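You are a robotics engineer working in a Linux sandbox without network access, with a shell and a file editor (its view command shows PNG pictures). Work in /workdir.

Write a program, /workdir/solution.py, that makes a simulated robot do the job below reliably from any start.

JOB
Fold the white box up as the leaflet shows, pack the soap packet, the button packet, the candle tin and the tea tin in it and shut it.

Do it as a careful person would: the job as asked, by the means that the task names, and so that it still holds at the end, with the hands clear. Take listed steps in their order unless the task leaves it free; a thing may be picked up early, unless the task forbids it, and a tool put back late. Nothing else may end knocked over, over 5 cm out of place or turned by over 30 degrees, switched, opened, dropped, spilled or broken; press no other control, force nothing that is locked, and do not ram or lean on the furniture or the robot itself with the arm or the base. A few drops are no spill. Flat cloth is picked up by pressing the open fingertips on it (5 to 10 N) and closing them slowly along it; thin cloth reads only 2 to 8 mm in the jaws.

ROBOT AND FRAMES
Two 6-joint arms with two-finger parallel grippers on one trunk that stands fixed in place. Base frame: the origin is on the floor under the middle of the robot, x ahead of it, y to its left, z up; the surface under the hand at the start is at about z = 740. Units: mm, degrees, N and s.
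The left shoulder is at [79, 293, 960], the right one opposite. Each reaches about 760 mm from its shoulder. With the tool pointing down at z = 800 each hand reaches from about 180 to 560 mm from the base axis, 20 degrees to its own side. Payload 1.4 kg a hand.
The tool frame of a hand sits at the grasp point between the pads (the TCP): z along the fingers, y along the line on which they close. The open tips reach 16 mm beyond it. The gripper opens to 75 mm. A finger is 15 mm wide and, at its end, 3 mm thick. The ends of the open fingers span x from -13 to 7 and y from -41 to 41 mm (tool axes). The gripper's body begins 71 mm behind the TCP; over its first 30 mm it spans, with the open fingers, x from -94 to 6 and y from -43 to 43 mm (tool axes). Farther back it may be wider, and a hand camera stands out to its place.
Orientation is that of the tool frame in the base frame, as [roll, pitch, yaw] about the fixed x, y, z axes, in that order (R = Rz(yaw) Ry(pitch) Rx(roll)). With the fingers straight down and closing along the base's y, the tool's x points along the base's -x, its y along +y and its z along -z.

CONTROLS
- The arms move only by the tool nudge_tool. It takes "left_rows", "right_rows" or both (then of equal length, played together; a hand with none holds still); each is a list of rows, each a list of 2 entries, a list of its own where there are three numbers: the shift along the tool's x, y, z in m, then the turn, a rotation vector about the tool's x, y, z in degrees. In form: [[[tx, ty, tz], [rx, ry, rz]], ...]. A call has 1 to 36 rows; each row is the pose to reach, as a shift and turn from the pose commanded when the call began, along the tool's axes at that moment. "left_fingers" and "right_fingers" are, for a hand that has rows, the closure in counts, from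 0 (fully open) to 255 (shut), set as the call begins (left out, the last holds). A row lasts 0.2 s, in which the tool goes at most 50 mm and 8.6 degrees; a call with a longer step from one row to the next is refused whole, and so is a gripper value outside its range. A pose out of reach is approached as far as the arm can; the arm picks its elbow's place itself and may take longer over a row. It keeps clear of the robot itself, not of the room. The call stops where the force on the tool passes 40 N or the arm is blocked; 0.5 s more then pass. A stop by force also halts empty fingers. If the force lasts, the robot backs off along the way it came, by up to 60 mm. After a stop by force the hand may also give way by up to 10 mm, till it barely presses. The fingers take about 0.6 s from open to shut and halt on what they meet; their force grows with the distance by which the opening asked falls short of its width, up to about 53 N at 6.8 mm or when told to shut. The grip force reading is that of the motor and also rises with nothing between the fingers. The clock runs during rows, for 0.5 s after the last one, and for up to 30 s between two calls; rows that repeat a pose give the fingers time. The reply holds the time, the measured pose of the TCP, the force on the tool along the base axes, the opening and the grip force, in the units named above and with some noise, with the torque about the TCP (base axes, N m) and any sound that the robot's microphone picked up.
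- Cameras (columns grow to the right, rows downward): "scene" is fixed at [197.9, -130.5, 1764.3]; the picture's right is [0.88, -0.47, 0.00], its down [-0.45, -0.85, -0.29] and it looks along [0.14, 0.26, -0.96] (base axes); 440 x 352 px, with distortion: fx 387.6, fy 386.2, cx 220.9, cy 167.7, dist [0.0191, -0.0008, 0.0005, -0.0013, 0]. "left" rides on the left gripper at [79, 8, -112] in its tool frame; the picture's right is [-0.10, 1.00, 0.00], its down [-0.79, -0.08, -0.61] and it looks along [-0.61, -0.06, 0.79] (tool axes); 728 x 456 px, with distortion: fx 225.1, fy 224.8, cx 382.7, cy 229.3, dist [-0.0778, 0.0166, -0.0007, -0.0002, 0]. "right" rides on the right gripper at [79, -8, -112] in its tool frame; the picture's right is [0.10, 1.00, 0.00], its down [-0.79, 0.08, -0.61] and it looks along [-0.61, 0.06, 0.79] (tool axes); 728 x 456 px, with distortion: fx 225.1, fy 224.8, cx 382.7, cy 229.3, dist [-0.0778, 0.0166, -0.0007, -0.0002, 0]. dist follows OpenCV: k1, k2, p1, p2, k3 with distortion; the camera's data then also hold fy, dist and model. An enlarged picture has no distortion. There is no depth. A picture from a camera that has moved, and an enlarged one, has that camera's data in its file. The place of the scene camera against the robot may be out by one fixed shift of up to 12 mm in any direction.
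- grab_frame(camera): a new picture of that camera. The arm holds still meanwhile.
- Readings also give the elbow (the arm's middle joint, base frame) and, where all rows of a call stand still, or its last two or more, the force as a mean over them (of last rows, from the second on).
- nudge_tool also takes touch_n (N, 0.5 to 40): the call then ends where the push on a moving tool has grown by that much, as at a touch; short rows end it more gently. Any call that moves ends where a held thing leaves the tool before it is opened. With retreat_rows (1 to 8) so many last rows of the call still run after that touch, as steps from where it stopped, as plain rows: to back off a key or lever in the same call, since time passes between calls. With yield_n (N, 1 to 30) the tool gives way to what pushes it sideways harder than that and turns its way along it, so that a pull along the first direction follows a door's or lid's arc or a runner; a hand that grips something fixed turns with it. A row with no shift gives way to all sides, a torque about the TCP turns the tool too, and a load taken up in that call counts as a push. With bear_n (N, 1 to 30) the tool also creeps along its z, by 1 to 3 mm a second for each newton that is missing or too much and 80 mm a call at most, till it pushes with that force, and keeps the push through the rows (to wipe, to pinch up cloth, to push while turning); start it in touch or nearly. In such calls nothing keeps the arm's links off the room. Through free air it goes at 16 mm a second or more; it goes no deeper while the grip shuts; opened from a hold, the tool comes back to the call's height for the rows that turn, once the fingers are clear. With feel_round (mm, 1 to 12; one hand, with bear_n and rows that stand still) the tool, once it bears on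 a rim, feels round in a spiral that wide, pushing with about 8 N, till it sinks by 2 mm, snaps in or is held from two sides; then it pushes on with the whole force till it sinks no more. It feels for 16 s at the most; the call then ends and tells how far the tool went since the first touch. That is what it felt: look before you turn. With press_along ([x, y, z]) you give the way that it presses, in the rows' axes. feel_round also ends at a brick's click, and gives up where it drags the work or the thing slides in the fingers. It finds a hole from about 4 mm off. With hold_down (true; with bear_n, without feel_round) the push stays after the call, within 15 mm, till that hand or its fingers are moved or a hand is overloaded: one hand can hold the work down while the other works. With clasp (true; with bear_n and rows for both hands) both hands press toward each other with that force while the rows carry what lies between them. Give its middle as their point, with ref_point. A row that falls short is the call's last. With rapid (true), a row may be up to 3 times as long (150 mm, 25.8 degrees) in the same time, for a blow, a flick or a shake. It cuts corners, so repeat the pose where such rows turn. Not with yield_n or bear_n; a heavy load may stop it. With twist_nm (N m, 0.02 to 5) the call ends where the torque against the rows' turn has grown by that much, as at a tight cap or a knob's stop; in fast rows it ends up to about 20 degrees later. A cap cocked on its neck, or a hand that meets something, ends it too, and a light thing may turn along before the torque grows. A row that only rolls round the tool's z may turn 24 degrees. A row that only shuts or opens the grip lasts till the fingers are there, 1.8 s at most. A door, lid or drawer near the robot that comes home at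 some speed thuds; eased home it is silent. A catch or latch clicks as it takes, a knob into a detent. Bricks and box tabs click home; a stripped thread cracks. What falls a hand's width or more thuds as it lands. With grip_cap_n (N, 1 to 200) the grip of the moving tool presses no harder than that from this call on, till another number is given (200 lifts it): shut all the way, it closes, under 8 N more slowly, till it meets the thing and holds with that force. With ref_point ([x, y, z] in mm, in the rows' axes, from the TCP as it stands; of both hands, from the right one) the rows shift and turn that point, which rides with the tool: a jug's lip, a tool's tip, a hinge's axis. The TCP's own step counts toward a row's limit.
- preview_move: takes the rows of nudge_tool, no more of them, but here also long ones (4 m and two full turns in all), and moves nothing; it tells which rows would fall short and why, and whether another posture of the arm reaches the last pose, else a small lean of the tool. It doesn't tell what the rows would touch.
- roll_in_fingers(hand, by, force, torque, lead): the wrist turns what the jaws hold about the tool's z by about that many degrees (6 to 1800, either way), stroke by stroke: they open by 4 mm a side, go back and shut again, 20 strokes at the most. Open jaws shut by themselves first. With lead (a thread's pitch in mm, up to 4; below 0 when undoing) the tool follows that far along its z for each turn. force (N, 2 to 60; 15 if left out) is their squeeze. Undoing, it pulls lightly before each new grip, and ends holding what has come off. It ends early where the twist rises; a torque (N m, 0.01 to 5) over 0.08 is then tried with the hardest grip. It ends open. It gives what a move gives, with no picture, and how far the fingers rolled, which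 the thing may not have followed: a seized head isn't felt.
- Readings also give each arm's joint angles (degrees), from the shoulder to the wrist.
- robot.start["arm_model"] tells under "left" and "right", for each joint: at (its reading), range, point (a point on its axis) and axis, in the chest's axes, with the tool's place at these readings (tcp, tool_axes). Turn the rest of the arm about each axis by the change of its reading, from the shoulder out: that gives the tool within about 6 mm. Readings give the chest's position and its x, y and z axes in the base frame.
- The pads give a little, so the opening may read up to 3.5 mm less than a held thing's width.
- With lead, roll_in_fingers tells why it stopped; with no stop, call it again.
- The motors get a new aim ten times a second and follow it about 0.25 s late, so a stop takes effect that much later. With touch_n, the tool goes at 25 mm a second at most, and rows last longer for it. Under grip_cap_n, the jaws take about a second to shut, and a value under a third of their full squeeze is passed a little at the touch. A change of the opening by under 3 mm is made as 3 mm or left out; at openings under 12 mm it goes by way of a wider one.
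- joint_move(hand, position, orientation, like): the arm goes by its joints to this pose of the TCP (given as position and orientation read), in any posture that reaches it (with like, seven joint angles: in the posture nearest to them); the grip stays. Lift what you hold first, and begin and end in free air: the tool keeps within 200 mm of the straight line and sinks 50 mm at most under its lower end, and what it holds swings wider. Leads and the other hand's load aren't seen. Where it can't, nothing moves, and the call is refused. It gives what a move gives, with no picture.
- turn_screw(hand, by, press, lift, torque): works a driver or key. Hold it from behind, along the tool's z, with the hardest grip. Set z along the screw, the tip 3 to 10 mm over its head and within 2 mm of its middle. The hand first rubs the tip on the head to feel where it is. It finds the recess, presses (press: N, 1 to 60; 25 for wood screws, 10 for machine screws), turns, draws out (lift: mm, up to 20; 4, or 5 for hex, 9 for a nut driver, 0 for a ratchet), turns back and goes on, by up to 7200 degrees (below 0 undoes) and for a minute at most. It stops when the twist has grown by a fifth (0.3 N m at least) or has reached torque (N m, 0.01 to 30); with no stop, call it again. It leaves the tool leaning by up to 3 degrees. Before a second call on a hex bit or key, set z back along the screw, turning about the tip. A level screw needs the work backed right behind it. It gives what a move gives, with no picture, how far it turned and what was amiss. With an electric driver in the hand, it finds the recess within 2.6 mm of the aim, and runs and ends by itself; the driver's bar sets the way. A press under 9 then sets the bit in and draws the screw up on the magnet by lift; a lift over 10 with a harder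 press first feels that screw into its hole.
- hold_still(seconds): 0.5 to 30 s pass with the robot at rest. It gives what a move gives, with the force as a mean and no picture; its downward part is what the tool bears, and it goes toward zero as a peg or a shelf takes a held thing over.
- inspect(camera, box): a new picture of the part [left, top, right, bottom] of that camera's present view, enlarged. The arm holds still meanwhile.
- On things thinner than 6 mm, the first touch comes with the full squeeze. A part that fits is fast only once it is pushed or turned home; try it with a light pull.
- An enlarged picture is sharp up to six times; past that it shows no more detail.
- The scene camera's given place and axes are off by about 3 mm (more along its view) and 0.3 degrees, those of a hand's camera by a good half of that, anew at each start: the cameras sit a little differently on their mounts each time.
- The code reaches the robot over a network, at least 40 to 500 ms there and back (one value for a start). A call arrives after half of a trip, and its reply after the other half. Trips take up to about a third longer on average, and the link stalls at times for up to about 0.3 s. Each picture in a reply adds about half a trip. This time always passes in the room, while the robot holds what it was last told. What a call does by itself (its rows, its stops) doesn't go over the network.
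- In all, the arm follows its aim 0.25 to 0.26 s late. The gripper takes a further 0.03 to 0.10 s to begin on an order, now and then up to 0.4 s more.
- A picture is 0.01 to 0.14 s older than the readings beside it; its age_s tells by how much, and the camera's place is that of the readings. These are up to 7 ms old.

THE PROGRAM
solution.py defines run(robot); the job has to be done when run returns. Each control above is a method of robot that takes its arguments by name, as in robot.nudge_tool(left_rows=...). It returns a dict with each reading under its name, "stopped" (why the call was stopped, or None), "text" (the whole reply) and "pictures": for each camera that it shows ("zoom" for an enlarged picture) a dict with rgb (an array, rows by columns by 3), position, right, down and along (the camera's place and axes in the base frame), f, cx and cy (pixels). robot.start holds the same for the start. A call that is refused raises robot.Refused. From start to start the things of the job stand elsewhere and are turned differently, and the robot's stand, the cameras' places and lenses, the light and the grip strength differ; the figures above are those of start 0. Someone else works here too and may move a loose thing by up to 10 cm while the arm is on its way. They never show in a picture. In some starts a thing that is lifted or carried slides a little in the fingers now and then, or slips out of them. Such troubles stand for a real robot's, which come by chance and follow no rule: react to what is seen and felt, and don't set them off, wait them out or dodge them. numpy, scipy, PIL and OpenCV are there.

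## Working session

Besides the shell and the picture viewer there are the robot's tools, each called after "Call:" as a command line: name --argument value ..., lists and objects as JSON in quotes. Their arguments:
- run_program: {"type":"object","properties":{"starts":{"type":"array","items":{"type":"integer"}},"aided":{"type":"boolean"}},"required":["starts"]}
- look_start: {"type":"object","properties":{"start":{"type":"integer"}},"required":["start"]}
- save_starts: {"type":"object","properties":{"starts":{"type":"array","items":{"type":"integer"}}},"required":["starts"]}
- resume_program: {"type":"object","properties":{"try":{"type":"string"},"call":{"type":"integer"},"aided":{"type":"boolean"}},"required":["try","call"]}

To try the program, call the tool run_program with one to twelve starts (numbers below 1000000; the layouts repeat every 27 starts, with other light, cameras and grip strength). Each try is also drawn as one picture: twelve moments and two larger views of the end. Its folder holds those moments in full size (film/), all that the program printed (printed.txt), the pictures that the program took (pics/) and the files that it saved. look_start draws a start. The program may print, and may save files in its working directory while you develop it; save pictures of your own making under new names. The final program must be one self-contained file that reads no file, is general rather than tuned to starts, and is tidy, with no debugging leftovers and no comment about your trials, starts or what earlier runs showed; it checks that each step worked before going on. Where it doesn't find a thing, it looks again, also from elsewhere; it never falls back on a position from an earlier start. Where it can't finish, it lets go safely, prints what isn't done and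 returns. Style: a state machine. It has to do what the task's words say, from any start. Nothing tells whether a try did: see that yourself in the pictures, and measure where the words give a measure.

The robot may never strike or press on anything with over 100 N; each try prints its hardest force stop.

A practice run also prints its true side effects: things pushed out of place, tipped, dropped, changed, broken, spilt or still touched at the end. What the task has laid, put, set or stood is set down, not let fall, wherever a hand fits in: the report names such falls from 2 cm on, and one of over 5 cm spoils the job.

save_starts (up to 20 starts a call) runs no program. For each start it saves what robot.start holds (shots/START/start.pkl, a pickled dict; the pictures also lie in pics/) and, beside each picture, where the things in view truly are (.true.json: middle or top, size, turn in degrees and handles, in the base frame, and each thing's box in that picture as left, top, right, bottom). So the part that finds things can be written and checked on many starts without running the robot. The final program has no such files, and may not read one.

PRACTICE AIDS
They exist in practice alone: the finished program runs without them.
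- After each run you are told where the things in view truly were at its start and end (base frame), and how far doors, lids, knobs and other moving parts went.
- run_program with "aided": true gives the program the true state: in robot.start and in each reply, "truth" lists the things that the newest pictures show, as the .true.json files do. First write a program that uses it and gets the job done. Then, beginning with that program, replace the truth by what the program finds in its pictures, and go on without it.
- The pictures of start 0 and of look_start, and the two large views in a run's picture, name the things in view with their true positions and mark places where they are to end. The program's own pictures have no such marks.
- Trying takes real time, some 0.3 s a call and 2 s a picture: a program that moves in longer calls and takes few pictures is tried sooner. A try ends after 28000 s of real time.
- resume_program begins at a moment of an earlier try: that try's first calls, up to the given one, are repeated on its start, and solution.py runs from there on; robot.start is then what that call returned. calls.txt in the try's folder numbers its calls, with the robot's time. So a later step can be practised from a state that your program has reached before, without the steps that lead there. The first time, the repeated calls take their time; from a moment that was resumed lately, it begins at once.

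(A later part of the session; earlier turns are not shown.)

```bash
cd /workdir && cat src/arm.py src/scene.py
```

```text
# ---------------------------------------------------------------- the arms

TIP = np.array([1.5, 0.0, 16.0])        # between the fingers' ends


class Failure(Exception):
    """Something went wrong that another try may mend."""


class Exhausted(Failure):
    """Something was tried as often as makes sense."""


def first(options):
    """The first of the ways that are within reach."""
    for option in options:
        return option
    raise Failure('that is out of reach')


class Arm(Kinematics):
    """One arm: what it reads, what it was told, and where its hand truly is."""

    BACKLASH = np.array([0.11, 0.0, 0.0, 0.05, 0.05, 0.03])
    STIFFNESS = np.radians([72.0, 72.0, 72.0, 10.5, 10.5, 7.0])     # N m for a degree

    def __init__(self, start, hand):
        super().__init__(start, hand)
        self.hand = hand
        self.offsets = np.zeros(6)          # degrees between the motors' readings and the links
        self.base = np.eye(4)               # how the arm's base stands against its model
        self.slack = np.zeros(6)            # where each link lies in its backlash
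        self.take(start)
        self.told, self.told_q, self.home = self.reading, self.q, self.q
        self.strain = np.zeros(6)           # degrees of the command that only serve to push

    def take(self, reply):
        angles = reply[self.hand + '_orientation']
        self.reading = pose(reply[self.hand + '_position'], Rotation.from_euler('xyz', angles, degrees=True).as_matrix())
        self.q = self.solve(self.reading, np.array(reply[self.hand + '_joint angles'])[self.used])[0]
        self.joint_angles = list(reply[self.hand + '_joint angles'])
        self.gap = reply[self.hand + '_finger_gap']

    def sag(self, q):
        """Degrees that the joints give under the hand's weight."""
        T, points, axes = self.chain(q)
        lever = (apply(T, [-44, 0, -95]) - points) / 1000
        return np.einsum('ni,ni->n', axes, np.cross(lever, -10.0 * Z)) * [0, 0, 0.1, 0.45, 0.35, 0]

    def true_chain(self, q):
        """Like chain, for the motors' angles q, with all that is known of the arm's errors."""
        T, points, axes = self.chain(q + self.offsets + self.sag(q))
        return self.base @ T, apply(self.base, points), axes @ self.base[:3, :3].T

    @property
    def place(self):
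        """Where the hand truly is."""
        return self.true_chain(self.q + self.slack)[0]

    @property
    def aim(self):
        """Where the hand would truly be if it had followed its command."""
        return self.true_chain(self.told_q - self.strain)[0]

    def strain_for(self, q, force, tip):
        """How far the command must lie beyond q for a point of the tool to push with a force."""
        T, points, axes = self.true_chain(q)
        return np.einsum('ni,ni->n', axes, np.cross((apply(T, tip) - points) / 1000, force)) / self.STIFFNESS

    def push(self, tip=TIP):
        """The force with which a point of the tool pushes, from how far the joints lag behind their command."""
        slopes = np.array([self.strain_for(self.q, axis, tip) for axis in np.eye(3)]).T
        return np.linalg.lstsq(slopes, self.told_q - self.q, rcond=None)[0]

    def motors_for(self, goal, near):
        """The motors' angles that truly put the hand at goal, and the room left to the joints' ends."""
        links, room = self.solve(inverse(self.base) @ goal, near + self.offsets)
        q = links - self.offsets - self.sag(links)
        return q, min((q - self.low).min(), (self.high - q).min()) if room > -90 else room

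    def clearance(self, q):
        """How far (mm) the hand and the wrist stay off the robot's own body."""
        T, points, _ = self.chain(q)
        parts = [(apply(T, [79, 0, -112]), 42), (apply(T, [-94, 0, -70]), 50), (T[:3, 3], 30), (points[4], 68), (points[3], 85)]
        return min(np.hypot(max(p[0] - 150, 0), max(p[2] - 840, 0)) - size for p, size in parts)

    def reaches(self, path):
        """Whether the hand gets to each of these poses with room to spare."""
        q = self.home
        for goal in path:
            q, room = self.motors_for(goal, q)
            if room < 7 or self.clearance(q) < 5 or self.motors_for(pose(0.025 * (goal[:3, 3] - self.points[1])) @ goal, q)[1] < 0:
                return False
        return True

    def played(self, rows):
        """The arm has been told these motor angles."""
        for q, self.strain in rows:
            self.slack = np.clip(self.slack - 0.3 * (q + self.strain - self.told_q), -self.BACKLASH, self.BACKLASH)
            self.told_q = q + self.strain
        self.told = self.chain(self.told_q)[0]


class Rig:
    """Both arms. Paths are true poses of the hands in the base frame."""

    def __init__(self, robot):
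        self.robot = robot
        self.arms = {hand: Arm(robot.start, hand) for hand in HANDS}
        self.heard = ''

    def call(self, control, **arguments):
        try:
            reply = getattr(self.robot, control)(**arguments)
        except self.robot.Refused as refusal:
            raise Failure(f'{control} was refused: {refusal}')
        self.heard += reply.get('heard') or ''
        if control not in ('preview_move', 'grab_frame'):
            for arm in self.arms.values():
                arm.take(reply)
        return reply

    def plan(self, paths, speed, spin, pushes):
        """Motor angles and strain for each row along the paths, which are played side by side, leg for leg."""
        legs = max(len(path) for path in paths.values())
        paths = {hand: [self.arms[hand].aim] + path + path[-1:] * (legs - len(path)) for hand, path in paths.items()}
        strains = {}
        for hand, path in paths.items():
            arm, (forces, tip) = self.arms[hand], pushes.get(hand, (np.zeros(3), TIP))
            q, strains[hand] = arm.told_q - arm.strain, [arm.strain]
            for goal, force in zip(path[1:], np.broadcast_to(forces, (legs, 3))):
                q = arm.motors_for(goal, q)[0] if force.any() else q
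                strains[hand].append(arm.strain_for(q, force, tip))
        clock = [0.0]
        for leg in range(legs):
            time = 0.01
            for hand, path in paths.items():
                d, more = difference(path[leg + 1], path[leg]), np.abs(strains[hand][leg + 1] - strains[hand][leg]).max()
                time = max(time, np.linalg.norm(d[:3]) / speed + more / 25.0, np.linalg.norm(d[3:]) / spin + more / 10.0)
            clock.append(clock[-1] + time / 0.2)
            if clock[-1] - clock[-2] > 0.7:
                clock[-1] = np.ceil(clock[-1])
        rows = {hand: [(self.arms[hand].told_q - self.arms[hand].strain, None)] for hand in paths}
        for t in np.minimum(np.arange(1, np.ceil(clock[-1]) + 1), clock[-1]):
            leg = min(np.searchsorted(clock, t) - 1, legs - 1)
            part = (t - clock[leg]) / (clock[leg + 1] - clock[leg])
            for hand, path in paths.items():
                goal = blend(path[leg], path[leg + 1], part)
                q, room = self.arms[hand].motors_for(goal, rows[hand][-1][0])
                if room < 1.5:
                    raise Failure(f'the {hand} hand cannot reach {goal[:3, 3].round()}')
                rows[hand].append((q, (1 - part) * strains[hand][leg] + part * strains[hand][leg + 1]))
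        return {hand: qs[1:] for hand, qs in rows.items()}

    def move(self, paths, speed=150.0, spin=38.0, gaps=None, dwell=0, pushes=None, **options):
        """Move the hands through their poses, at so many mm and degrees a second.

        gaps: the openings (mm) to set at the beginning. dwell: rows to stand still at the end.
        pushes: for a hand, the force to push with (or one for each pose) and the point of the tool that pushes.
        """
        paths = {hand: path if isinstance(path, list) else [path] for hand, path in paths.items()}
        for hand, gap in (gaps or {}).items():
            paths.setdefault(hand, [self.arms[hand].aim])
            options[hand + '_fingers'] = int(round(np.clip(255 * (1 - gap / 75), 0, 255)))
        rows = {hand: qs + qs[-1:] * dwell for hand, qs in self.plan(paths, speed, spin, pushes or {}).items()}
        for begin in range(0, len(next(iter(rows.values()))), 36):
            part = {}
            for hand, qs in rows.items():
                arm = self.arms[hand]
                steps = [inverse(arm.told) @ arm.chain(q + strain)[0] for q, strain in qs[begin:begin + 36]]
                part[hand + '_rows'] = [[(T[:3, 3] / 1000).tolist(), turn_of(T).tolist()] for T in steps]
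            preview = self.call('preview_move', **part)['text']
            if 'fall short' in preview:
                raise Failure(preview)
            stopped = self.call('nudge_tool', **part, **options)['stopped']
            if stopped:
                for arm in self.arms.values():
                    arm.played([(arm.q, np.zeros(6))])
                raise Failure(stopped)
            for hand, qs in rows.items():
                self.arms[hand].played(qs[begin:begin + 36])

    def grip(self, hand, gap, force=200.0):
        """Set the fingers of a hand that stands free, and give the opening that they come to."""
        self.move({}, gaps={hand: gap}, dwell=3 if force > 15 else 7, grip_cap_n=force)
        return self.arms[hand].gap

    def wait(self, seconds):
        parts = int(np.ceil(seconds / 30))
        for _ in range(parts):
            self.call('hold_still', seconds=float(seconds / parts))

    def picture(self, hand):
        return self.call('grab_frame', camera=hand)['pictures'][hand]

    def settle(self):
        """After a stop the commanded poses are only roughly known: command, in free air, those that are read."""
        for hand, arm in self.arms.items():
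            T, q = arm.reading, arm.q
            angles = Rotation.from_matrix(T[:3, :3]).as_euler('xyz', degrees=True)
            self.call('joint_move', hand=hand, position=T[:3, 3].tolist(), orientation=angles.tolist(), like=arm.joint_angles)
            arm.played([(q, np.zeros(6))])


# ---------------------------------------------------------------- looking and getting about

def sight(distance):
    """The point of the tool that lies so far along the part of its camera's view that the fingers leave free."""
    return np.array([79 - 0.25 * distance, 0, -112 + 0.968 * distance])


class Scene:
    """What is known of the box, the things and the table; the looks that keep it up to date; and ways through the air."""

    # place over the table, lean and yaw of the left hand, in which it looks at the flat blank to learn its arm's errors
    SURVEY = [((390, 110, 150), (0, 10), 0), ((340, 130, 70), (-10, 35), -45), ((500, 90, 70), (-25, 25), 20),
              ((470, 120, 110), (0, 15), -60), ((340, 80, 60), (-25, 20), 10), ((410, 100, 60), (10, 20), -10)]
    LOOKS = [(305, 20, 0.66), (350, 10, 0.6), (325, 34, 0.5)]       # distance, outward lean, share of edges that must fit

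    def __init__(self, rig):
        self.rig, self.arms, self.tracker = rig, rig.arms, Tracker(rig)
        self.things, self.table = things_to_pack(), None
        self.views = [self.tracker.view(hand, rig.robot.start['pictures'][hand]) for hand in HANDS]
        self.choices = []                           # what the creases may have done since the last look

    @property
    def box(self):
        return self.tracker.box

    def obstacles(self, without):
        """Points on everything that a hand must not run into."""
        points = [self.box.edges()] if self.box else [np.zeros((1, 3))]
        if self.table:
            points.append(MAP[::2, ::2][self.table.taken[::2, ::2]] + 45 * Z)
        for thing in self.things:
            if thing is not without and thing.place is not None:
                points.append(MAP[paint(np.zeros(MAP.shape[:2], np.uint8), thing.corners()) > 0] + thing.size[2] * Z)
        return np.concatenate(points)

    def rise(self, T, gap, points, beside, below):
        """How far a hand has to rise from a pose to stay clear of the points, by so much beside and below it."""
        parts = gripper_parts(gap) + bracket_parts() + [np.array([[-32, -gap / 2, 0], [32, gap / 2, 16]])] * (below > 0)
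        low, high = np.array([(part.min(0), part.max(0)) for part in parts]).transpose(1, 0, 2)
        low, high = low - [beside, beside, np.inf], high + [beside, beside, below]
        points = points[np.linalg.norm(points - T[:3, 3], axis=1) < 260]
        for height in range(0, 200, 8):
            local = apply(inverse(raised(T, height)), points)[:, None]
            if not ((local > low) & (local < high)).all(2).any():
                break
        return height

    def fly(self, goals, without=None, **options):
        """Move hands to their goals, over whatever lies on the way."""
        points, paths = self.obstacles(without), {}
        for hand, goal in goals.items():
            arm, d = self.arms[hand], difference(goal, self.arms[hand].aim)
            steps = int(max(np.linalg.norm(d[:3]) / 28, np.linalg.norm(d[3:]) / 7)) + 1
            way = [blend(arm.aim, goal, k / steps) for k in range(steps + 1)]
            gap = max(arm.gap, options.get('gaps', {}).get(hand, 0))
            heights = np.pad([self.rise(T, gap, points, 14, 22) for T in way], 1)
            paths[hand] = [raised(T, heights[k:k + 3].max()) for k, T in enumerate(way)] + way[-1:]
        self.rig.move(paths, **options)

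    def park(self, *hands):
        self.fly({hand: tool((320, SIDE[hand] * 290, TABLE + 160), (0, SIDE[hand] * 10)) for hand in hands})

    def watch(self, targets, distance, outward, yaw=0.0):
        """Let each of some hands take a picture of its target."""
        def viewpoints(hand):
            for lean, nearer in product(range(0, -50, -8), (0, 30)):
                yield tool(targets[hand], (lean, SIDE[hand] * outward), SIDE[hand] * yaw, sight(distance - nearer))

        self.fly({hand: first(T for T in viewpoints(hand) if self.arms[hand].reaches([T])) for hand in targets}, dwell=1)
        self.views = [self.tracker.view(hand, self.rig.picture(hand)) for hand in targets]
        return self.views

    def notice(self, views):
        """Note where the views show the things that are still to be packed; gives those that they show."""
        shown = []
        for thing in self.things:
            sightings = [] if thing.packed else list(filter(None, (thing.seek(view, self.tracker.tints[view.hand]) for view in views)))
            if sightings:
                _, thing.place, thing.yaw = min(sightings, key=lambda sighting: sighting[0])
                shown.append(thing)
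        return shown

    def survey(self):
        """Find the flat blank, learn the arms' errors from its edges, and map the table."""
        tracker, views, prior = self.tracker, list(self.views), self.tracker.save()
        tracker.tints = {view.hand: table_tint(view) for view in views}
        apparent = find_blank(views)
        tracker.box = apparent[0]
        if tracker.fit(views, (12, 7, 4, 3, 2), apparent) < 0.5:
            tracker.restore(prior)
            self.watch({hand: np.array([400, SIDE[hand] * 60, TABLE]) for hand in HANDS}, 340, 15)
            raise Failure('the flat box is not in sight')
        middle = self.box.point(56, 0)
        offset = np.array([np.clip(middle[0] - 423, -60, 10), np.clip(middle[1], -70, 70), TABLE])
        for p, (forward, outward), yaw in self.SURVEY:
            self.fly({hand: tool(offset + np.multiply(p, [1, s, 1]), (forward, s * outward), s * yaw) for hand, s in SIDE.items()},
                     dwell=1)
            views += [tracker.view(hand, self.rig.picture(hand)) for hand in HANDS]
            tracker.fit(views[-2:], (16, 10, 6, 4, 3, 2))
        views += self.watch({hand: np.array([400, SIDE[hand] * 330, TABLE]) for hand in HANDS}, 340, -10, 30)
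        tracker.spread = prior[1].copy()
        if tracker.fit(views, (3, 2, 2)) < 0.6:
            tracker.restore(prior)
            raise Failure('the pictures of the flat box do not agree')
        self.table = Table(views, self.tracker.tints, self.box, self.notice(views))

    def look(self, u=20.0):
        """Look at the box, about the point u of its middle line, and bring its model up to date."""
        known, higher = self.tracker.save(), max(self.box.edges()[:, 2].max() - TABLE - 100, 0)
        for distance, outward, enough in self.LOOKS:
            target = self.box.point(u, 0)
            views = self.watch({hand: target + SIDE[hand] * 50 * Y for hand in HANDS}, distance + higher, outward)
            for far in (False, True):
                if self.tracker.follow(views, self.choices, far) > enough:
                    self.choices = []
                    self.notice(views)
                    return
                self.tracker.restore(known)
        raise Failure('the box is not as expected')

    def locate(self, thing):
        """Look at a thing from close by, and search the table for it if it is not where it was."""
        places = [np.array([x, y, TABLE]) for x, y in product((270, 420, 570), (-380, -200, 0, 200, 380))]
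        if thing.place is not None:
            places = [thing.place] + sorted(places, key=lambda p: np.linalg.norm(p - thing.place))
        for place in places:
            hand = 'left' if place[1] > 0 else 'right'
            self.park(OTHER[hand])
            if thing in self.notice(self.watch({hand: place}, 260 if place is places[0] else 320, 0)):
                if np.linalg.norm(thing.place - place) < 60 or thing in self.notice(self.watch({hand: thing.place}, 260, 0)):
                    return
        raise Failure(f'the {thing.name} is not in sight')


# ---------------------------------------------------------------- carrying things

class Porter:
    """Picks the things up and sets them down."""

    OPENING, HEIGHT = 70.0, 6.0         # of the fingers before they grip, and of their ends over the thing's foot

    def __init__(self, scene):
        self.scene, self.rig, self.arms = scene, scene.rig, scene.arms
        self.load = None                # the hand that holds a thing, the thing, and the hand's pose in the thing's frame

    def grips(self, thing, hand, upright):
        """Poses of a hand, in the thing's frame, in which it can take the thing where it lies; the best come first."""
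        arm, points = self.arms[hand], self.scene.obstacles(thing)
        way = thing.place - arm.points[1]
        natural = np.degrees(np.arctan2(way[1], way[0])) / 2 - thing.yaw
        turns = range(0, 360, 20) if thing.is_round else (0, 180) if upright else (0, 180, 90, 270)
        for lean, yaw in sorted(product((0,) if upright else (0, -12, -24, -34, 12, 24), turns), key=lambda option: (
                2 * abs(option[0]) + abs(wrap(option[1] - natural)) / 3 + 100 * (not thing.is_round and option[1] % 180 > 0))):
            grip = pose(np.zeros(3), turn(yaw * Z)) @ tool(self.HEIGHT * Z, (lean, 0))
            T = thing.frame @ grip
            if arm.reaches([raised(T, 60), T]) and not self.scene.rise(T, self.OPENING, points, 3, 0):
                yield grip

    def pick(self, thing, hand, grip):
        """Take a thing, once the camera has shown it between the fingers."""
        scene, arm, T = self.scene, self.arms[hand], thing.frame @ grip
        width = abs(grip[:2, 1]) @ thing.size[:2] if not thing.is_round else thing.size[0]
        scene.fly({hand: raised(T, 34)}, thing, gaps={hand: 75 if width > 50 else self.OPENING}, grip_cap_n=200, dwell=1)
        for height in (34, 0):
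            place, yaw = thing.place, thing.yaw
            if thing not in scene.notice([scene.tracker.view(hand, self.rig.picture(hand))]):
                raise Failure(f'the {thing.name} is no longer under the hand')
            turned = 0.0 if thing.is_round else wrap(2 * (thing.yaw - yaw)) / 2
            thing.yaw = yaw + turned
            if np.linalg.norm(thing.place - place) > (14 if height else 7) or abs(turned) > 15:
                raise Failure(f'the {thing.name} has moved')
            T = thing.frame @ grip
            trailing = np.clip(arm.aim - arm.place, -6, 6)[:3, 3] * [1, 1, 0]
            self.rig.move({hand: [pose(trailing) @ raised(T, w) for w in (height, 0)]}, speed=50, dwell=1)
        grip = inverse(thing.frame) @ arm.place
        if abs(self.rig.grip(hand, 0, 12) - width + 1.5) > 4.5:
            raise Failure(f'the {thing.name} is not well between the fingers')
        self.load = hand, thing, pose(-(apply(grip, TIP) @ grip[:3, 1]) * grip[:3, 1]) @ grip

    def put(self, frame):
        """Carry the load to a place, and set it down."""
        hand, thing, grip = self.load
        arm, T = self.arms[hand], frame @ grip
        gap, start = arm.gap, raised(arm.aim, 32)
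        self.rig.move({hand: start}, speed=80)
        self.scene.fly({hand: raised(T, 32)}, thing, speed=120, dwell=1)
        trailing = np.clip(arm.aim - arm.place, -6, 6)[:3, 3] * [1, 1, 0]
        if abs(arm.gap - gap) > 4:
            raise Failure(f'the {thing.name} has slipped')
        self.rig.move({hand: [pose(trailing) @ raised(T, w) for w in (28, 8)]}, speed=60)
        self.rig.move({hand: pose(trailing) @ T}, speed=25, dwell=2, pushes={hand: (-2.0 * Z, TIP)})
        if (arm.place - T)[2, 3] > 7:
            raise Failure(f'the {thing.name} does not come down')
        self.load, thing.place, thing.yaw = None, frame[:3, 3], turn_of(frame)[2]
        self.rig.move({hand: pose(trailing) @ T})
        self.rig.grip(hand, gap + 8)
        self.rig.move({hand: raised(arm.aim, 60)}, speed=80)

    def give_back(self):
        """Set a load down where it was taken, unless it has left the fingers."""
        if self.load:
            hand, thing, _ = self.load
            try:
                if self.arms[hand].gap > 30:
                    self.put(thing.frame)
            finally:
                self.load = None

    def free_places(self, thing, busy):
        """Places for a thing, the best first: out of the way of the work and of all else, in easy reach, and near."""
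        table, cells = self.scene.table, busy | self.scene.table.taken | ~self.scene.table.seen
        for other in self.scene.things:
            if other is not thing and other.place is not None:
                cells = cells | (np.linalg.norm(MAP - other.place, axis=-1) < 42)
        easy = (np.hypot(MAP[..., 0] - 60, np.abs(MAP[..., 1]) - 300) < 445) & (np.abs(MAP[..., 1]) < 470)
        easy &= (MAP[..., 0] > max(table.front + 50, 265)) & (MAP[..., 1] * thing.place[1] >= 0)
        merit = np.minimum(distance_to(cells), 58) - 0.04 * np.linalg.norm(MAP - thing.place, axis=-1)
        return MAP[easy][np.argsort(-merit[easy])[:40:4]]

    def put_aside(self, thing, busy):
        """Move a thing to a free place."""
        self.scene.locate(thing)
        hand = 'left' if thing.place[1] > 0 else 'right'
        options = ((grip, pose(place, turn(yaw * Z))) for grip in self.grips(thing, hand, False)
                   for place in self.free_places(thing, busy) for yaw in self.yaws(thing, grip))
        grip, frame = first((grip, frame) for grip, frame in options
                            if self.arms[hand].reaches([raised(frame @ grip, 60), frame @ grip]))
        self.pick(thing, hand, grip)
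        self.put(frame)

    @staticmethod
    def yaws(thing, grip):
        """Yaws of a thing that leave its long side along x, or a round one in the hand that closes along y."""
        held = np.degrees(np.arctan2(-grip[0, 1], grip[1, 1]))
        return [-held] if thing.is_round else sorted((0, 180), key=lambda yaw: abs(wrap(yaw + held)))
```

```bash
cd /workdir && cat src/find.py src/model.py && cat src/devrig.py src/devrun.py && cat tools/lg.sh tools/fn.sh tools/sub.py
```

```text
# ---------------------------------------------------------------- finding things

CELL = 5.0
MAP_X, MAP_Y = np.arange(90.0, 800.0, CELL), np.arange(-620.0, 621.0, CELL)
MAP = np.stack(np.broadcast_arrays(MAP_X[:, None], MAP_Y, TABLE), -1)
MIDDLE = (np.abs(MAP[..., 0] - 420) < 150) & (np.abs(MAP[..., 1]) < 450)


def cell_of(p):
    return tuple(np.clip(np.round((np.asarray(p)[:2] - MAP[0, 0, :2]) / CELL).astype(int), 0, np.array(MAP.shape[:2]) - 1))


def paint(cells, points):
    """Mark the cells within the hull of some points."""
    corners = np.round((np.asarray(points)[:, :2] - MAP[0, 0, :2]) / CELL)[:, ::-1].astype(np.int32)
    return cv2.fillConvexPoly(cells, cv2.convexHull(corners), 1)


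def footprint(box, cells=None):
    """The cells under the box."""
    cells = np.zeros(MAP.shape[:2], np.uint8) if cells is None else cells
    for name, frame in box.frames().items():
        paint(cells, apply(frame, np.c_[OUTLINES[name], np.zeros(len(OUTLINES[name]))]))
    return cells


def distance_to(cells):
    """For each cell, how far (mm) the nearest marked one is."""
    return CELL * cv2.distanceTransform((cells == 0).astype(np.uint8), cv2.DIST_L2, 5)


def from_above(view, image):
    """An image laid out on the map; NaN where the view does not show the cell."""
    return view.sample(view.masked(cv2.GaussianBlur(image, (0, 0), 1.5)), view.project(MAP))


def table_tint(view):
    return np.nanmedian(from_above(view, view.tint)[MIDDLE], axis=0)


def find_blank(views):
    """The flat blank as each of the views shows it, even if its camera is not quite where it is thought to be."""
    cards = []
    for view in views:
        warm = from_above(view, view.warm)
        cards.append(np.nan_to_num(np.clip((warm - np.nanmedian(warm[MIDDLE])) / 0.1, 0, 1) - 0.5).astype(np.float32))
    headings, origin = np.arange(0, 360, 3), (70, 124)
    scores, cells = np.zeros((len(views), len(headings))), {}
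    for k, heading in enumerate(headings):
        inside = footprint(Box(pose(MAP[origin], turn(heading * Z))))
        around = (distance_to(inside) < 28) & (inside == 0)
        shape = (inside / inside.sum() - around / around.sum()).astype(np.float32)[origin[0] - 68:origin[0] + 69,
                                                                                   origin[1] - 68:origin[1] + 69]
        for i, card in enumerate(cards):
            match = cv2.filter2D(card, -1, shape, borderType=cv2.BORDER_CONSTANT)
            scores[i, k], cells[i, k] = match.max(), np.unravel_index(match.argmax(), match.shape)
    near = np.abs(wrap(headings - headings[scores.sum(0).argmax()])) < 10
    return [Box(pose(MAP[cells[i, k]], turn(headings[k] * Z))) for i, k in enumerate((scores * near).argmax(1))]


class Table:
    """The table's front edge, the foot of what stands behind the box, and the cells where other things lie."""

    def __init__(self, views, tints, blank, things):
        loose = footprint(blank)
        for thing in things:
            paint(loose, thing.corners())
        apart = distance_to(loose) > 22
        off, steps, weight = np.zeros(MAP.shape[:2] + (2,)), np.zeros(MAP.shape[:2]), np.full(MAP.shape[:2], 1e-9)
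        for view in views:
            tint, light = from_above(view, view.tint) - tints[view.hand], from_above(view, view.light)
            step = np.abs(np.roll(light, 2, 0) - np.roll(light, -2, 0))
            steepness = (view.eye[2] - TABLE) / np.linalg.norm(MAP - view.eye, axis=-1)
            sure = np.isfinite(step) * np.clip(steepness - 0.3, 0, 1) ** 3
            off += sure[..., None] * np.nan_to_num(tint)
            steps += sure * np.nan_to_num(np.minimum(step / 0.12, 1))
            weight += sure
        off, self.seen = cv2.GaussianBlur(off / weight[..., None], (0, 0), 0.8), weight > 1e-4
        middle = self.seen & apart & (np.abs(MAP_Y) < 380)
        edge = (steps / weight * middle).sum(1) / np.maximum(middle.sum(1), 50)
        self.front = max(MAP_X[(edge > 0.6) & (MAP_X < 330)], default=MAP_X[0]) - 8
        white = (middle & (off[..., 0] - off[..., 1] > 0.07) & (np.linalg.norm(off, axis=-1) < 0.3)).sum(1) > 10
        self.back = min(MAP_X[white & (MAP_X > self.front + 420)], default=MAP_X[-1])
        self.taken = self.seen & apart & (np.linalg.norm(off, axis=-1) > 0.15) & (MAP[..., 0] > self.front)


class Thing:
    """One of the things to pack, and where it was last seen."""

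    def __init__(self, name, hue, size, is_round):
        self.name, self.hue, self.size, self.is_round = name, hue, np.array(size, float), is_round
        self.place, self.yaw, self.packed = None, 0.0, False

    @property
    def frame(self):
        return pose(self.place, turn(self.yaw * Z))

    def corners(self, frame=None):
        ring = [turn(a * Z)[:2, 0] for a in range(0, 360, 15)] if self.is_round else CUBE[::2, :2]
        shape = np.array([[*(p * self.size[:2] / 2), z] for p in ring for z in (0, self.size[2])])
        return apply(self.frame if frame is None else frame, shape)

    def colour(self, view, tint):
        """The pixels of the thing's colour, and those of any strong colour."""
        off = view.tint - tint
        strong = (np.hypot(off[..., 0], off[..., 1]) > 0.2) & (view.light > np.median(view.light) - 1.7) & (view.hidden == 0)
        own = strong & (np.abs(wrap(np.degrees(np.arctan2(off[..., 1], off[..., 0])) - self.hue)) < 15)
        return cv2.morphologyEx(own.astype(np.uint8), cv2.MORPH_OPEN, np.ones((2, 2), np.uint8)), strong

    def shows_within(self, view, tint, points):
        """How many pixels within the hull of some points have the thing's colour."""
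        pixels, hull = view.project(points), np.zeros(view.hidden.shape, np.uint8)
        if np.isfinite(pixels).all():
            cv2.fillConvexPoly(hull, cv2.convexHull(np.round(pixels).astype(np.int32)), 1)
        return int((hull & self.colour(view, tint)[0]).sum())

    def patches(self, view, tint):
        """The pixels of each patch of the thing's colour that is in full view."""
        own, strong = self.colour(view, tint)
        _, labels, stats, _ = cv2.connectedComponentsWithStats(cv2.dilate(own, np.ones((9, 9), np.uint8)))
        border = cv2.dilate(np.pad(view.hidden[1:-1, 1:-1], 1, constant_values=1), np.ones((3, 3), np.uint8)) > 0
        for k in np.argsort(-stats[1:, cv2.CC_STAT_AREA])[:4] + 1:
            patch = (labels == k) & strong
            if patch.sum() > 50 and (patch & border).sum() < 4:
                yield np.argwhere(patch)[:, ::-1]

    def seek(self, view, tint):
        """Fit the thing's outline to the view: (distance from the camera, place, yaw), or None if it is not there."""
        ways = np.array([turn(a * Z)[:2, 0] for a in range(0, 360, 12)]).T

        def misfits(state):
            corners = view.project(self.corners(pose([*state[:2], TABLE], turn(state[2] * Z))))
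            return np.nan_to_num((corners @ ways).max(0) - reach, nan=50)

        best = None
        for pixels in self.patches(view, tint):
            reach = np.sort(pixels @ ways, axis=0)[-2] + 1.2
            guess = view.on_level(pixels.mean(0), TABLE + 0.6 * self.size[2])
            distance = np.linalg.norm(guess - view.eye)
            if distance > 650 or (guess - view.eye) @ view.place[:3, 2] < 0:
                continue
            for yaw in (0,) if self.is_round else (0, 60, 120):
                fit = least_squares(misfits, [*guess[:2], yaw], max_nfev=25)
                misfit = max(fit.fun.std(), 0.7 * abs(fit.fun.mean())) / (0.6 + 250 / distance)
                if misfit < 1 and (best is None or misfit < best[0]):
                    best = misfit, distance, np.array([*fit.x[:2], TABLE]), fit.x[2]
        return best and best[1:]


def things_to_pack():
    return [Thing('soap packet', 62, (62, 40, 19), False), Thing('button packet', 182, (56, 38, 18), False),
            Thing('candle tin', -9, (46, 46, 20), True), Thing('tea tin', 222, (44, 44, 20), True)]


# ---------------------------------------------------------------- the box
# Box frame: origin under the middle of the floor, u toward the lid, v to the left, w up.

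CARD = 2.8


def _both(half):
    return half + [(u, -v) for u, v in reversed(half)]


def _panels():
    """name: (parent, point on the crease, its axis, outline on the flat blank)."""
    panels = {
        'floor': (None, (0, 0), Z, _both([(69, 96.5), (-69.2, 96.5)])),
        'front': ('floor', (-69.2, 0), Y, _both([(-69.2, 97), (-75, 98.4), (-116.2, 98.4)])),
        'rim': ('front', (-116.2, 0), Y, _both([(-116.2, 94.4), (-123, 94)])),
        'inner': ('rim', (-123, 0), Y, _both([(-123, 94), (-168.7, 91), (-168.7, 69.5), (-171.6, 67.5),
                                              (-171.6, 37.5), (-168.7, 35.5)])),
        'back': ('floor', (69, 0), -Y, _both([(116.2, 97), (69, 97)])),
        'lid': ('back', (116.2, 0), -Y, _both([(244.3, 93.3), (116.2, 93.3)])),
        'flap': ('lid', (244.3, 0), -Y, _both([(284.1, 75.9), (244.3, 87.6)])),
    }
    for hand in HANDS:
        s = SIDE[hand]
        for name, parent, point, axis, outline in (
                ('side', 'floor', (0, 96.5), s * X, [(66.2, 96.5), (66.2, 143.8), (-66.2, 143.8), (-66.2, 96.5)]),
                ('front ear', hand + ' side', (-65.7, 120), Y,
                 [(-66.2, 100), (-66.2, 142.1), (-105.9, 142.1), (-126.1, 132.1), (-126.1, 100)]),
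                ('back ear', hand + ' side', (65.7, 120), -Y,
                 [(120.9, 100), (120.9, 132.1), (100.9, 142.1), (66.2, 142.1), (66.2, 100)]),
                ('wing', 'lid', (180, 92.2), s * X,
                 [(238.7, 93.3), (223.5, 131.4), (166.2, 131.4), (150.9, 124), (138.5, 116), (130.1, 108.4),
                  (124.7, 100.3), (123.1, 93.3)])):
            panels[hand + ' ' + name] = (parent, (point[0], s * point[1]), axis, [(u, s * v) for u, v in outline])
    return panels


PANELS = _panels()
CREASES = [name for name in PANELS if name != 'floor']
SLOTS = [[(-64.8, s * 35), (-60.3, s * 35), (-60.3, s * 71.7), (-64.8, s * 71.7)] for s in (1, -1)]


def lineage(name):
    """A panel and those that join it to the floor."""
    return [] if name == 'floor' else [name] + lineage(PANELS[name][0])


def _counterclockwise(outline):
    outline = np.array(outline, np.float32)
    return outline if cv2.contourArea(outline, True) > 0 else outline[::-1]


def _inside(outline, points):
    """Which of the points (n x 2) lie in the polygon."""
    a, b = outline[:, None], np.roll(outline, -1, 0)[:, None]
    x, y = points[:, 0], points[:, 1]
    crosses = (a[..., 1] > y) != (b[..., 1] > y)
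    at = a[..., 0] + (y - a[..., 1]) * (b[..., 0] - a[..., 0]) / (b[..., 1] - a[..., 1] + 1e-9)
    return (crosses & (x < at)).sum(0) % 2 == 1


OUTLINES = {name: _counterclockwise(panel[3]).astype(float) for name, panel in PANELS.items()}


def _edge_samples(spacing=4.0):
    """Points along the panels' edges: panel, place, outward normal, and the crease that the edge is (or '')."""
    rows = []
    loops = list(OUTLINES.items()) + [('floor', _counterclockwise(slot)[::-1].astype(float)) for slot in SLOTS]
    for name, outline in loops:
        for a, b in zip(outline, np.roll(outline, -1, 0)):
            length = np.linalg.norm(b - a)
            if length < 4.0:
                continue
            out = np.array([b[1] - a[1], a[0] - b[0]]) / length
            n = max(1, int(length / spacing))
            for t in (np.arange(n) + 0.5) / n:
                p = a + t * (b - a)
                joined = [other for other, o in OUTLINES.items() if other != name and _inside(o, (p + 0.6 * out)[None])[0]]
                crease = '' if not joined else joined[0] if PANELS[joined[0]][0] == name else name
                rows.append((name, p, out, crease))
    return [np.array(column) for column in zip(*rows)]


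EDGE_PANEL, EDGE_POINT, EDGE_OUT, EDGE_CREASE = _edge_samples()
EDGE_INDEX = np.array([list(PANELS).index(name) for name in EDGE_PANEL])


class Box:
    """Where the box stands and how far each crease is folded."""

    def __init__(self, place, angles=None):
        self.place = place
        self.angles = dict.fromkeys(CREASES, 0.0) | (angles or {})
        self._frames = None

    def folded(self, angles):
        return Box(self.place, self.angles | angles)

    def frames(self):
        """For each panel, the motion that takes its points on the flat blank to the room."""
        if self._frames is None:
            frames = self._frames = {'floor': self.place}
            for name in CREASES:
                parent, point, axis, _ = PANELS[name]
                frames[name] = frames[parent] @ about(np.array([*point, CARD / 2]), axis * self.angles[name])
        return self._frames

    def point(self, u, v, w=0.0, panel='floor'):
        return apply(self.frames()[panel], [u, v, w])

    def edges(self):
        """Points along the edges of all panels."""
        frames = np.array(list(self.frames().values()))[EDGE_INDEX]
        return np.einsum('nij,nj->ni', frames[:, :3, :3], np.c_[EDGE_POINT, np.full(len(frames), CARD / 2)]) + frames[:, :3, 3]

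    def hits(self, origin, points):
        """For the rays from origin through points: the nearest panel's distance, with 1 at the points."""
        nearest = np.full(len(points), np.inf)
        for name, frame in self.frames().items():
            back = inverse(frame)
            o, p = apply(back, origin), apply(back, points)
            t = (CARD / 2 - o[2]) / (p[:, 2] - o[2] + 1e-9)
            at = o[:2] + t[:, None] * (p[:, :2] - o[:2])
            hit = (t > 0) & _inside(OUTLINES[name], at)
            if name == 'floor':
                hit &= ~((np.abs(at[:, 0] + 62.5) < 2.3) & (np.abs(np.abs(at[:, 1]) - 53.3) < 18.4))
            nearest = np.where(hit, np.minimum(nearest, t), nearest)
        return nearest


# ---------------------------------------------------------------- the gripper

FINGER_SLICES = [(16, -4, 3), (-8, -27, 8), (-30, -47, 20), (-42, -63, 28), (-55, -94, 28), (-70, -94, 28)]


def gripper_parts(gap):
    """Convex parts of a hand (corners, tool frame)."""
    parts = []
    for s in (1, -1):
        rings = [[(x, s * (gap / 2 + y), z) for x in (7, back) for y in (0, thick)] for z, back, thick in FINGER_SLICES]
        parts += [np.array(a + b, float) for a, b in zip(rings, rings[1:])]
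    for xs, ys, zs in (((-94, 8), (-46, 46), (-90, -60)), ((-82, -14), (-31, 31), (-150, -90))):
        parts.append(np.array([(x, y, z) for x in xs for y in ys for z in zs], float))
    return parts


def bracket_parts():
    """The camera on its stalk, and the wrist's motors."""
    return [np.array([(x, y, z) for x in xs for y in ys for z in zs], float)
            for xs, ys, zs in (((-20, 75), (-13, 13), (-125, -113)), ((70, 102), (-20, 20), (-136, -104)),
                               ((-110, 22), (-66, 66), (-215, -135)))]


# ---------------------------------------------------------------- development helpers
import pickle, base64
np.set_printoptions(precision=1, suppress=True, linewidth=200)
SHORT = {'wall top': 'rim', 'inner wall': 'inner', 'front wall': 'front', 'back wall': 'back', 'lid flap': 'flap',
         'left lid wing': 'left wing', 'right lid wing': 'right wing'}
def true_angles(truth):
    return {SHORT.get(t['name'][10:], t['name'][10:]): t['now'] for t in truth if 'now' in t and t['name'].startswith('white box')}
def true_place(truth):
    b = [t for t in truth if t['name'] == 'white box']
    return b[0] if b else None
def abbr(n): return ''.join(w[0] for w in n.split()).upper() if ' ' in n else n
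class Counting:
    def __init__(s, robot, n=0):
        s.robot, s.n, s.start, s.Refused, s.truth, s.last = robot, n, robot.start, robot.Refused, robot.start.get('truth'), None
    def __getattr__(s, name):
        def call(**kw):
            s.n += 1
            r = getattr(s.robot, name)(**kw)
            if name != 'preview_move': s.truth = r.get('truth'); s.last = r
            return r
        return call

import io
class _P(pickle.Pickler):
    def persistent_id(self, o):
        return o.__name__ if isinstance(o, type) and globals().get(o.__name__) is o and o.__module__ in ('<run_path>', '__main__', 'builtins') and o.__name__[0].isupper() else None
class _U(pickle.Unpickler):
    def persistent_load(self, name): return globals()[name]
def dump(o, fn):
    with open(fn, 'wb') as f: _P(f, 2).dump(o)
def load(data): return _U(io.BytesIO(data)).load()
def _getstate(s):
    d = {k: v for k, v in s.__dict__.items() if k not in ('card', 'light', 'tint', 'warm', 'smoothed', 'rgb', 'hidden')}
    return d | {'png': cv2.imencode('.png', s.rgb)[1], 'hid': cv2.imencode('.png', s.hidden)[1]}
def _setstate(s, d):
    rgb = cv2.imdecode(d.pop('png'), 1); hid = cv2.imdecode(d.pop('hid'), 0)
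    View.__init__(s, dict(rgb=rgb, right=X, down=Y, along=Z, position=X, f=1, cx=0, cy=0)); s.__dict__.update(d); s.hidden = hid
View.__getstate__, View.__setstate__ = _getstate, _setstate
Rig.__getstate__ = lambda s: s.__dict__ | {'robot': None}

import time as _time, traceback, functools
DEV = dict(robot=None, job=None, said={}, depth=0)
def log(*a):
    with open('log.txt', 'a') as f: print(f"[{DEV['robot'].n}]", *a, file=f)
def truth_line():
    t = DEV['robot'].truth or []; b = true_place(t); out = ''
    if b: out += f"({b['centre'][0]:.0f},{b['centre'][1]:.0f},{b['yaw']+90:.0f}{',z%d t%d' % (b['centre'][2], b['tilt']) if b['tilt'] or b['centre'][2] > 742 else ''}) "
    old = DEV['said']; new = {k: v for k, v in true_angles(t).items() if abs(v - old.get(k, 0)) > 1.4}; old |= new
    return out + ' '.join(f'{abbr(k)}={v:.0f}' for k, v in sorted(new.items()))
def traced(cls, name, args=True):
    f = getattr(cls, name)
    @functools.wraps(f)
    def g(s, *a, **k):
        label = name + ' ' + ' '.join(getattr(x, 'name', x) for x in a if isinstance(x, (str, Thing)))
        DEV['depth'] += 1
        try: r = f(s, *a, **k)
        except Failure as e: log('  ' * DEV['depth'] + label, 'FAILED', str(e)[:150], truth_line()); raise
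        finally: DEV['depth'] -= 1
        log('  ' * (DEV['depth'] + 1) + label, '' if r is None else np.round(r, 1), truth_line()); return r
    setattr(cls, name, g)
for _n in 'drag shift pry swing fold fold_ear slip_under raise_front roll_inner_wall press_rim raise_lid bring_lid_over shut press_lid'.split(): traced(Hands, _n)
for _n in ('pick', 'put'): traced(Porter, _n)
traced(Scene, 'locate')
_move = Rig.move
def move(s, paths, *a, **k):
    try: _move(s, paths, *a, **k)
    finally:
        job = DEV['job']
        if job.box is not None and DEV['depth']:
            I = inverse(job.box.place); b = true_place(DEV['robot'].truth or []); t = true_angles(DEV['robot'].truth or [])
            old = DEV.setdefault('fine', {}); new = {n: v for n, v in t.items() if abs(v - old.get(n, 0)) > 0.9}; old |= new
            tips = {h: (k.get('pushes') or {}).get(h, (0, TIP))[1] for h in set(paths) | set(k.get('gaps') or {})}
            with open('fine.txt', 'a') as f:
                print(f"[{DEV['robot'].n}]", sys._getframe(1).f_code.co_name[:4], b and (round(b['centre'][0]), round(b['centre'][1]), round(b['yaw'] + 90)), *(f'{abbr(n)}={v:.0f}' for n, v in new.items()),
                      *(f"| {h[0]} {apply(I @ s.arms[h].place, tip)} F {I[:3, :3] @ s.arms[h].push(np.array(tip))} g{s.arms[h].gap:.0f}" for h, tip in tips.items()), (DEV['robot'].last or {}).get('heard') or '',
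                      *(f'!{h[0]}{n:.0f}' for h in HANDS for n in [np.linalg.norm((DEV['robot'].last or {}).get(h + '_wrist_force', 0))] if n > 28), file=f)
import sys
Rig.move = move
_follow = Tracker.follow
def follow(s, views, choices, far=False):
    R = DEV['robot']; dump((s, views, choices, far, DEV['truths']), f'look_{R.n}_{int(far)}.pkl')
    share = _follow(s, views, choices, far); t = {}; b = None
    for T in DEV['truths']: t |= true_angles(T or []); b = true_place(T or []) or b
    p = s.box.place; out = f'look{"F" * far} {share:.2f} ({p[0, 3]:.0f},{p[1, 3]:.0f},{turn_of(p)[2]:.0f}) '
    if b: out += f"err({p[0, 3] - b['centre'][0]:.0f},{p[1, 3] - b['centre'][1]:.0f},{wrap(turn_of(p)[2] - b['yaw'] - 90):.0f}) "
    names = {n for c in choices for a in c for n in a}
    log('    ' + out + ' '.join(f"{abbr(n)}={v:.0f}" + (f'/{t[n]:.0f}' if n in t else '') for n, v in s.box.angles.items()
                                if (n in names and len(names) < 5) or n in names and ' ' not in n or abs(v - t.get(n, v)) > 3.5))
    return share
Tracker.follow = follow
_picture = Rig.picture
def picture(s, hand):
    r = _picture(s, hand); DEV['truths'] = DEV.get('truths', [])[-1:] + [DEV['robot'].truth]; return r
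Rig.picture = picture
_Table = Table.__init__
def table(s, *a):
    dump(a, 'table.pkl'); _Table(s, *a); job = DEV['job']; b = true_place(DEV['robot'].truth or []); p = job.box.place
    log('table', s.front, s.back, 'box', p[:2, 3], turn_of(p)[2].round(1), b and (b['centre'][:2], b['yaw'] + 90), [t.place is not None and t.place[:2].round().tolist() for t in job.scene.things],
        [(a.offsets, a.base[:3, 3]) for a in job.rig.arms.values()])
Table.__init__ = table
class Halt(Exception): pass
def staged(name):
    f = getattr(Job, name)
    def g(s):
        views, s.scene.views = s.scene.views, s.scene.views if name == 'survey' else []
        dump((DEV['robot'].n, s), f"mark_{DEV['robot'].n}.pkl"); s.scene.views = views
        log(name.upper(), 't', round((DEV['robot'].last or {}).get('time_s', 0)))
        if name == UNTIL or sum(s.troubles.values()) > DEV['troubles'] + TROUBLES: raise Halt
        try: return f(s)
        except Failure as e: log('FAILURE', str(e)[:200]); raise
    setattr(Job, name, g)
for _n in Job.STEPS: staged(_n)
def run(robot):
    robot = DEV['robot'] = Counting(robot)
    if BLOB: robot.n, job = load(base64.b64decode(BLOB)); job.rig.robot = robot
    else: job = Job(robot)
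    DEV['job'], DEV['troubles'] = job, sum(job.troubles.values())
    try: job.run()
    except Halt: print('halted at', job.state)
    except Exception: print(traceback.format_exc()[-900:])
_notice = Scene.notice
def notice(s, views):
    if len(views) == 1: dump((views, s.things, s.tracker.tints, DEV['robot'].truth), f"seek_{DEV['robot'].n}.pkl")
    return _notice(s, views)
Scene.notice = notice
#!/bin/bash
# lg.sh RUN [from] : step log;  fine moves with tools/fn.sh RUN from to
grep -v '^\[[0-9]*\] [A-Z]* t ' /workdir/runs/$1*/log.txt | awk -F'[][]' -v a=${2:-0} '$2>=a' | cut -c1-${W:-160}
#!/bin/bash
awk -F'[][]' -v a=$2 -v b=$3 '$2>=a && $2<=b' /workdir/runs/$1*/fine.txt | sed 's/  */ /g; s/\[ /[/g; s/ \]/]/g' | cut -c1-${W:-170}
import os; os.chdir('/workdir')
def sub(fn, a, b):
    fn=fn if '/' in fn else f'src/{fn}.py'
    s=open(fn).read(); assert s.count(a)==1,(fn,a[:60],s.count(a)); open(fn,'w').write(s.replace(a,b))
def cut(fn, a, z, b):
    fn=fn if '/' in fn else f'src/{fn}.py'
    s=open(fn).read(); i=s.index(a); j=s.index(z,i) if z else len(s); open(fn,'w').write(s[:i]+b+s[j:])
```

```bash
cd /workdir && ls runs | tail -14; tools/lg.sh 061_start41 330 | head -30; echo; tools/lg.sh 061_start39 150 | head -40
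```

```text
056_start108
057_start108
058_start108
059_start108
060_start28
060_start29
060_start30
060_start32
060_start39
060_start41
061_start28
061_start32
061_start39
061_start41
[342]   shift right  (350,0,89) RS=80
[346]     look 0.84 (345,-3,89) err(-5,-3,0) 
[366]     slip_under left  (343,4,90) front=2
[386]     swing  94.0 (343,4,90) front=83 inner=7 LFE=88 RFE=88 rim=8
[395]   raise_front   (343,4,90) front=52 inner=2 LFE=83 RFE=85 rim=30
[399]     look 0.82 (339,1,90) err(-4,-3,-0) front=51/52 rim=32/30 inner=2/2
[443]   roll_inner_wall   (344,2,89) front=90 inner=99 LFE=90 LS=89 RFE=90 RS=89 rim=80
[447]     look 0.73 (340,-0,90) err(-4,-2,1) front=90/90 rim=90/80 inner=90/99
[458]   press_rim   (344,2,89) inner=90 rim=89
[462]     look 0.73 (340,-0,90) err(-4,-2,1) front=90/89 rim=90/89 inner=90/90

[160]   put   (409,58,9) 
[164]     look 0.94 (403,58,9) err(-6,-0,-0) 
[178]   drag   (356,7,2) 
[182]     look 0.93 (349,7,2) err(-7,-0,-0) 
[200]   pry left left side  (356,8,2) LS=7
[204]     look 0.94 (349,8,2) err(-7,0,-0) LS=7/7
[242]     swing  137.2 (356,8,2) LS=133
[245]   fold left left side  (356,8,2) LS=80
[251]     look 0.91 (349,7,2) err(-7,-1,-0) LS=79/80
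[269]   pry right right side  (356,6,2) RS=7
[273]     look 0.93 (349,5,2) err(-7,-1,-0) RS=7/7
[311]     swing  138.7 (356,6,2) RS=134
[315]   fold right right side  (356,7,3) RS=80
[321]     look 0.91 (349,7,2) err(-7,-0,-1) RS=80/80
[340]   fold_ear left left back ear  (356,7,3) LBE=91 LS=75
[346]     look 0.88 (349,6,2) err(-7,-1,-1) LS=75/75 LBE=93/91 RS=80/80
[365]   fold_ear left left front ear  (356,7,2) LFE=86 LS=73
[371]     look 0.88 (350,7,2) err(-6,-0,-0) LS=73/73 LFE=86/86 LBE=93/91 RS=80/80
[390]   fold_ear right right back ear  (356,7,2) LS=76 RBE=92 RS=74
[396]     look 0.90 (350,7,2) err(-6,-0,-0) 
[415]   fold_ear right right front ear  (357,8,3) LBE=90 RFE=84 RS=79
[421]     look 0.83 (350,7,2) err(-7,-0,-1) 
[425]     look 0.81 (349,7,2) err(-8,-0,-1) 
[433]   shift right FAILED the side wall is not between the fingers (357,7,3) 
[433] FAILURE the side wall is not between the fingers
[445]     look 0.86 (350,2,2) err(-8,-0,-0) 
[453]   shift right FAILED the side wall is not between the fingers (358,2,2) RS=81
[453] FAILURE the side wall is not between the fingers
[465]     look 0.85 (351,-3,1) err(-7,-0,-1) 
[473]   shift right FAILED the side wall is not between the fingers (358,-3,2) 
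[473] FAILURE the side wall is not between the fingers
```

```bash
cd /workdir && tools/fn.sh 061_start39 425 473; echo; tools/fn.sh 061_start41 399 443; echo; tools/fn.sh 061_start28 300 480 | grep -A30 'lead\|push' | tail -45
```

```text
[429] go (357, 7, 3) | r [7. -102. 70.3] F [-0.1 -0.1 -1.1] g40 
[431] go (357, 7, 3) | r [6.5 -101.6 27.7] F [-0.1 -0.3 -0.3] g40 
[433] grip (357, 7, 3) | r [3.7 -103.2 25.8] F [-0. -0.1 0.7] g7 
[449] go (358, 2, 2) RS=81 | r [4.6 -103.3 69.5] F [-0.1 -0.1 -0.6] g40 
[451] go (358, 2, 2) | r [5.7 -101.6 29.7] F [0. -0.1 -1.3] g40 
[453] grip (358, 2, 2) | r [5.4 -102.2 28.3] F [-0.1 0. -0.6] g10 
[469] go (358, -3, 2) | r [4.6 -102.8 71.9] F [0. 0.1 -1.9] g40 
[471] go (358, -3, 2) | r [6.8 -101.6 29.7] F [-0.1 -0.1 -1.3] g40 
[473] grip (358, -3, 2) | r [5.4 -102.2 27.7] F [-0.1 -0.1 -0.3] g10 

[401] go (343, 4, 90) | r [-177.2 -0.5 107.5] F [0.8 -0. -1.4] g46 
[403] go (343, 4, 90) | l [25.9 22.4 13.1] F [-0.5 0.5 -0.4] g0 
[405] go (343, 3, 90) | l [25.3 26.5 2.1] F [-1.5 0.2 -2.7] g0 
[407] go (343, 3, 90) | l [27.3 27. -1.1] F [0.1 -0. -15.] g0 
[409] go (343, 3, 90) | r [-153.2 -2.2 61.3] F [0.3 0.3 -0.6] g46 
[411] go (343, 3, 90) inner=4 rim=41 front=91 RFE=97 LFE=97 | r [-40.6 0.7 76.7] F [1.3 0.2 -1.4] g46 
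[413] go (343, 3, 90) inner=12 rim=45 RFE=99 LFE=99 | r [-35.4 0.6 70.3] F [2.4 -0.3 -5.6] g46 
[415] go (343, 3, 90) rim=50 inner=19 LS=82 RS=82 | r [-32.1 -0.2 62.5] F [1.4 -0.1 -7.4] g46 
[417] go (343, 3, 90) rim=66 inner=24 LS=85 RS=85 | r [-29.9 -0.1 50.1] F [-0.6 -0.1 -6.4] g46 
[419] go (343, 3, 90) rim=98 front=90 inner=28 RFE=92 LFE=92 LS=90 RS=90 | r [-36.7 -0.2 29.4] F [-1.9 0.3 -5.4] g47 
[421] go (343, 3, 90) inner=35 RFE=91 LFE=91 | r [-36.1 -0.4 26.] F [-1.2 0. -5.2] g32 
[423] go (343, 3, 90) inner=44 RFE=90 LFE=90 | r [-34.5 -0.4 16.7] F [-0.5 -0.3 -5.3] g33 
[425] go (343, 3, 90) inner=50 | r [-35.6 -1.1 10.] F [-1.1 -0.1 -5.4] g33 
[427] go (343, 3, 90) | r [-54.4 -0.9 11.3] F [-2.2 -0.5 1.3] g33 
[429] go (343, 3, 90) inner=98 rim=72 LS=89 RS=88 | r [-61.5 -0.3 11.1] F [-1.1 -0.3 1.1] g15 
[431] go (344, 2, 89) inner=110 rim=70 | r [-64. -0.9 11.9] F [1.4 0.4 2.2] g10 
[433] go (344, 2, 89) inner=105 rim=75 | r [-64.9 0.3 12.7] F [-0.7 -0.4 2.2] g9 
[435] go (344, 2, 89) inner=100 rim=80 | r [-66.1 -0.3 0.6] F [-0.5 0.5 -13.2] g9 click, click
[437] go (344, 2, 89) | r [-64.9 -0.1 1.5] F [0.1 0.1 0.] g9 
[439] go (344, 2, 89) inner=99 | r [-65.2 1.6 7.8] F [-0.2 -0. 1.4] g75 
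[441] go (344, 2, 89) | r [-81.1 1.9 94.5] F [-0.1 -0.1 2.5] g75 
[443] lift (344, 2, 89) | l [25.1 26.2 68.7] F [1.3 -0.3 1.3] g0 
```

```bash
cd /workdir && for r in 060_start28 060_start29 060_start30 060_start32 060_start39 060_start41 061_start28 061_start39 061_start41; do echo -n "$r: "; grep ' grip ' runs/$r/fine.txt | grep -o 'g[0-9]* *$' | tr -d ' \n' ; echo; done; grep -n "^43[1-5]\b" runs/061_start39/calls.txt | cut -c1-400; head -c 600 runs/061_start39/calls.txt
```

```text
060_start28: g40g48g37g45g45g53
060_start29: g40g48g37g45g43g51g2g35g2g35g2g36g2g36g2g36g40g48g40g48g37g45g45g53g43g51
060_start30: g40g48g37g45g45g53g2g36g2g36g2g36g2g36g2g36g2g36g40g48g37g45g45g53g43g51
060_start32: g39g48g37g45g45g53g43g51g2g36g2g36g2g36
060_start39: g40g48g37g45g45g53g43g51g10g3g35g2g35
060_start41: g37g45g2g36g2g35g2g36
061_start28: g40g48g37g45g45g53g2g35g2g36
061_start39: g40g48g38g45g45g53g43g51g7g10g10
061_start41: g37g45g2g36g2g36
431:431 489.8 s nudge_tool
432:432 489.9 s preview_move
433:433 491.4 s nudge_tool
434:434 491.5 s preview_move
435:435 492.9 s nudge_tool
1 1.3 s preview_move
2 3.3 s nudge_tool
3 3.4 s grab_frame
4 3.6 s grab_frame
5 4.0 s preview_move
6 6.6 s nudge_tool
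7 6.7 s grab_frame
8 6.8 s grab_frame
9 7.2 s preview_move
10 10.0 s nudge_tool
11 10.1 s grab_frame
12 10.3 s grab_frame
13 10.7 s preview_move
14 14.1 s nudge_tool
15 14.2 s grab_frame
16 14.4 s grab_frame
17 14.8 s preview_move
18 18.0 s nudge_tool
19 18.1 s grab_frame
20 18.2 s grab_frame
21 18.6 s preview_move
22 20.8 s nudge_tool
23 20.9 s grab_frame
24 21.1 s grab_frame
25 21.4 s preview_move
26 24.6 s nudge_tool
27 24.7 s grab_frame
28 24.9 s grab_frame
29 27.6 s previe
```

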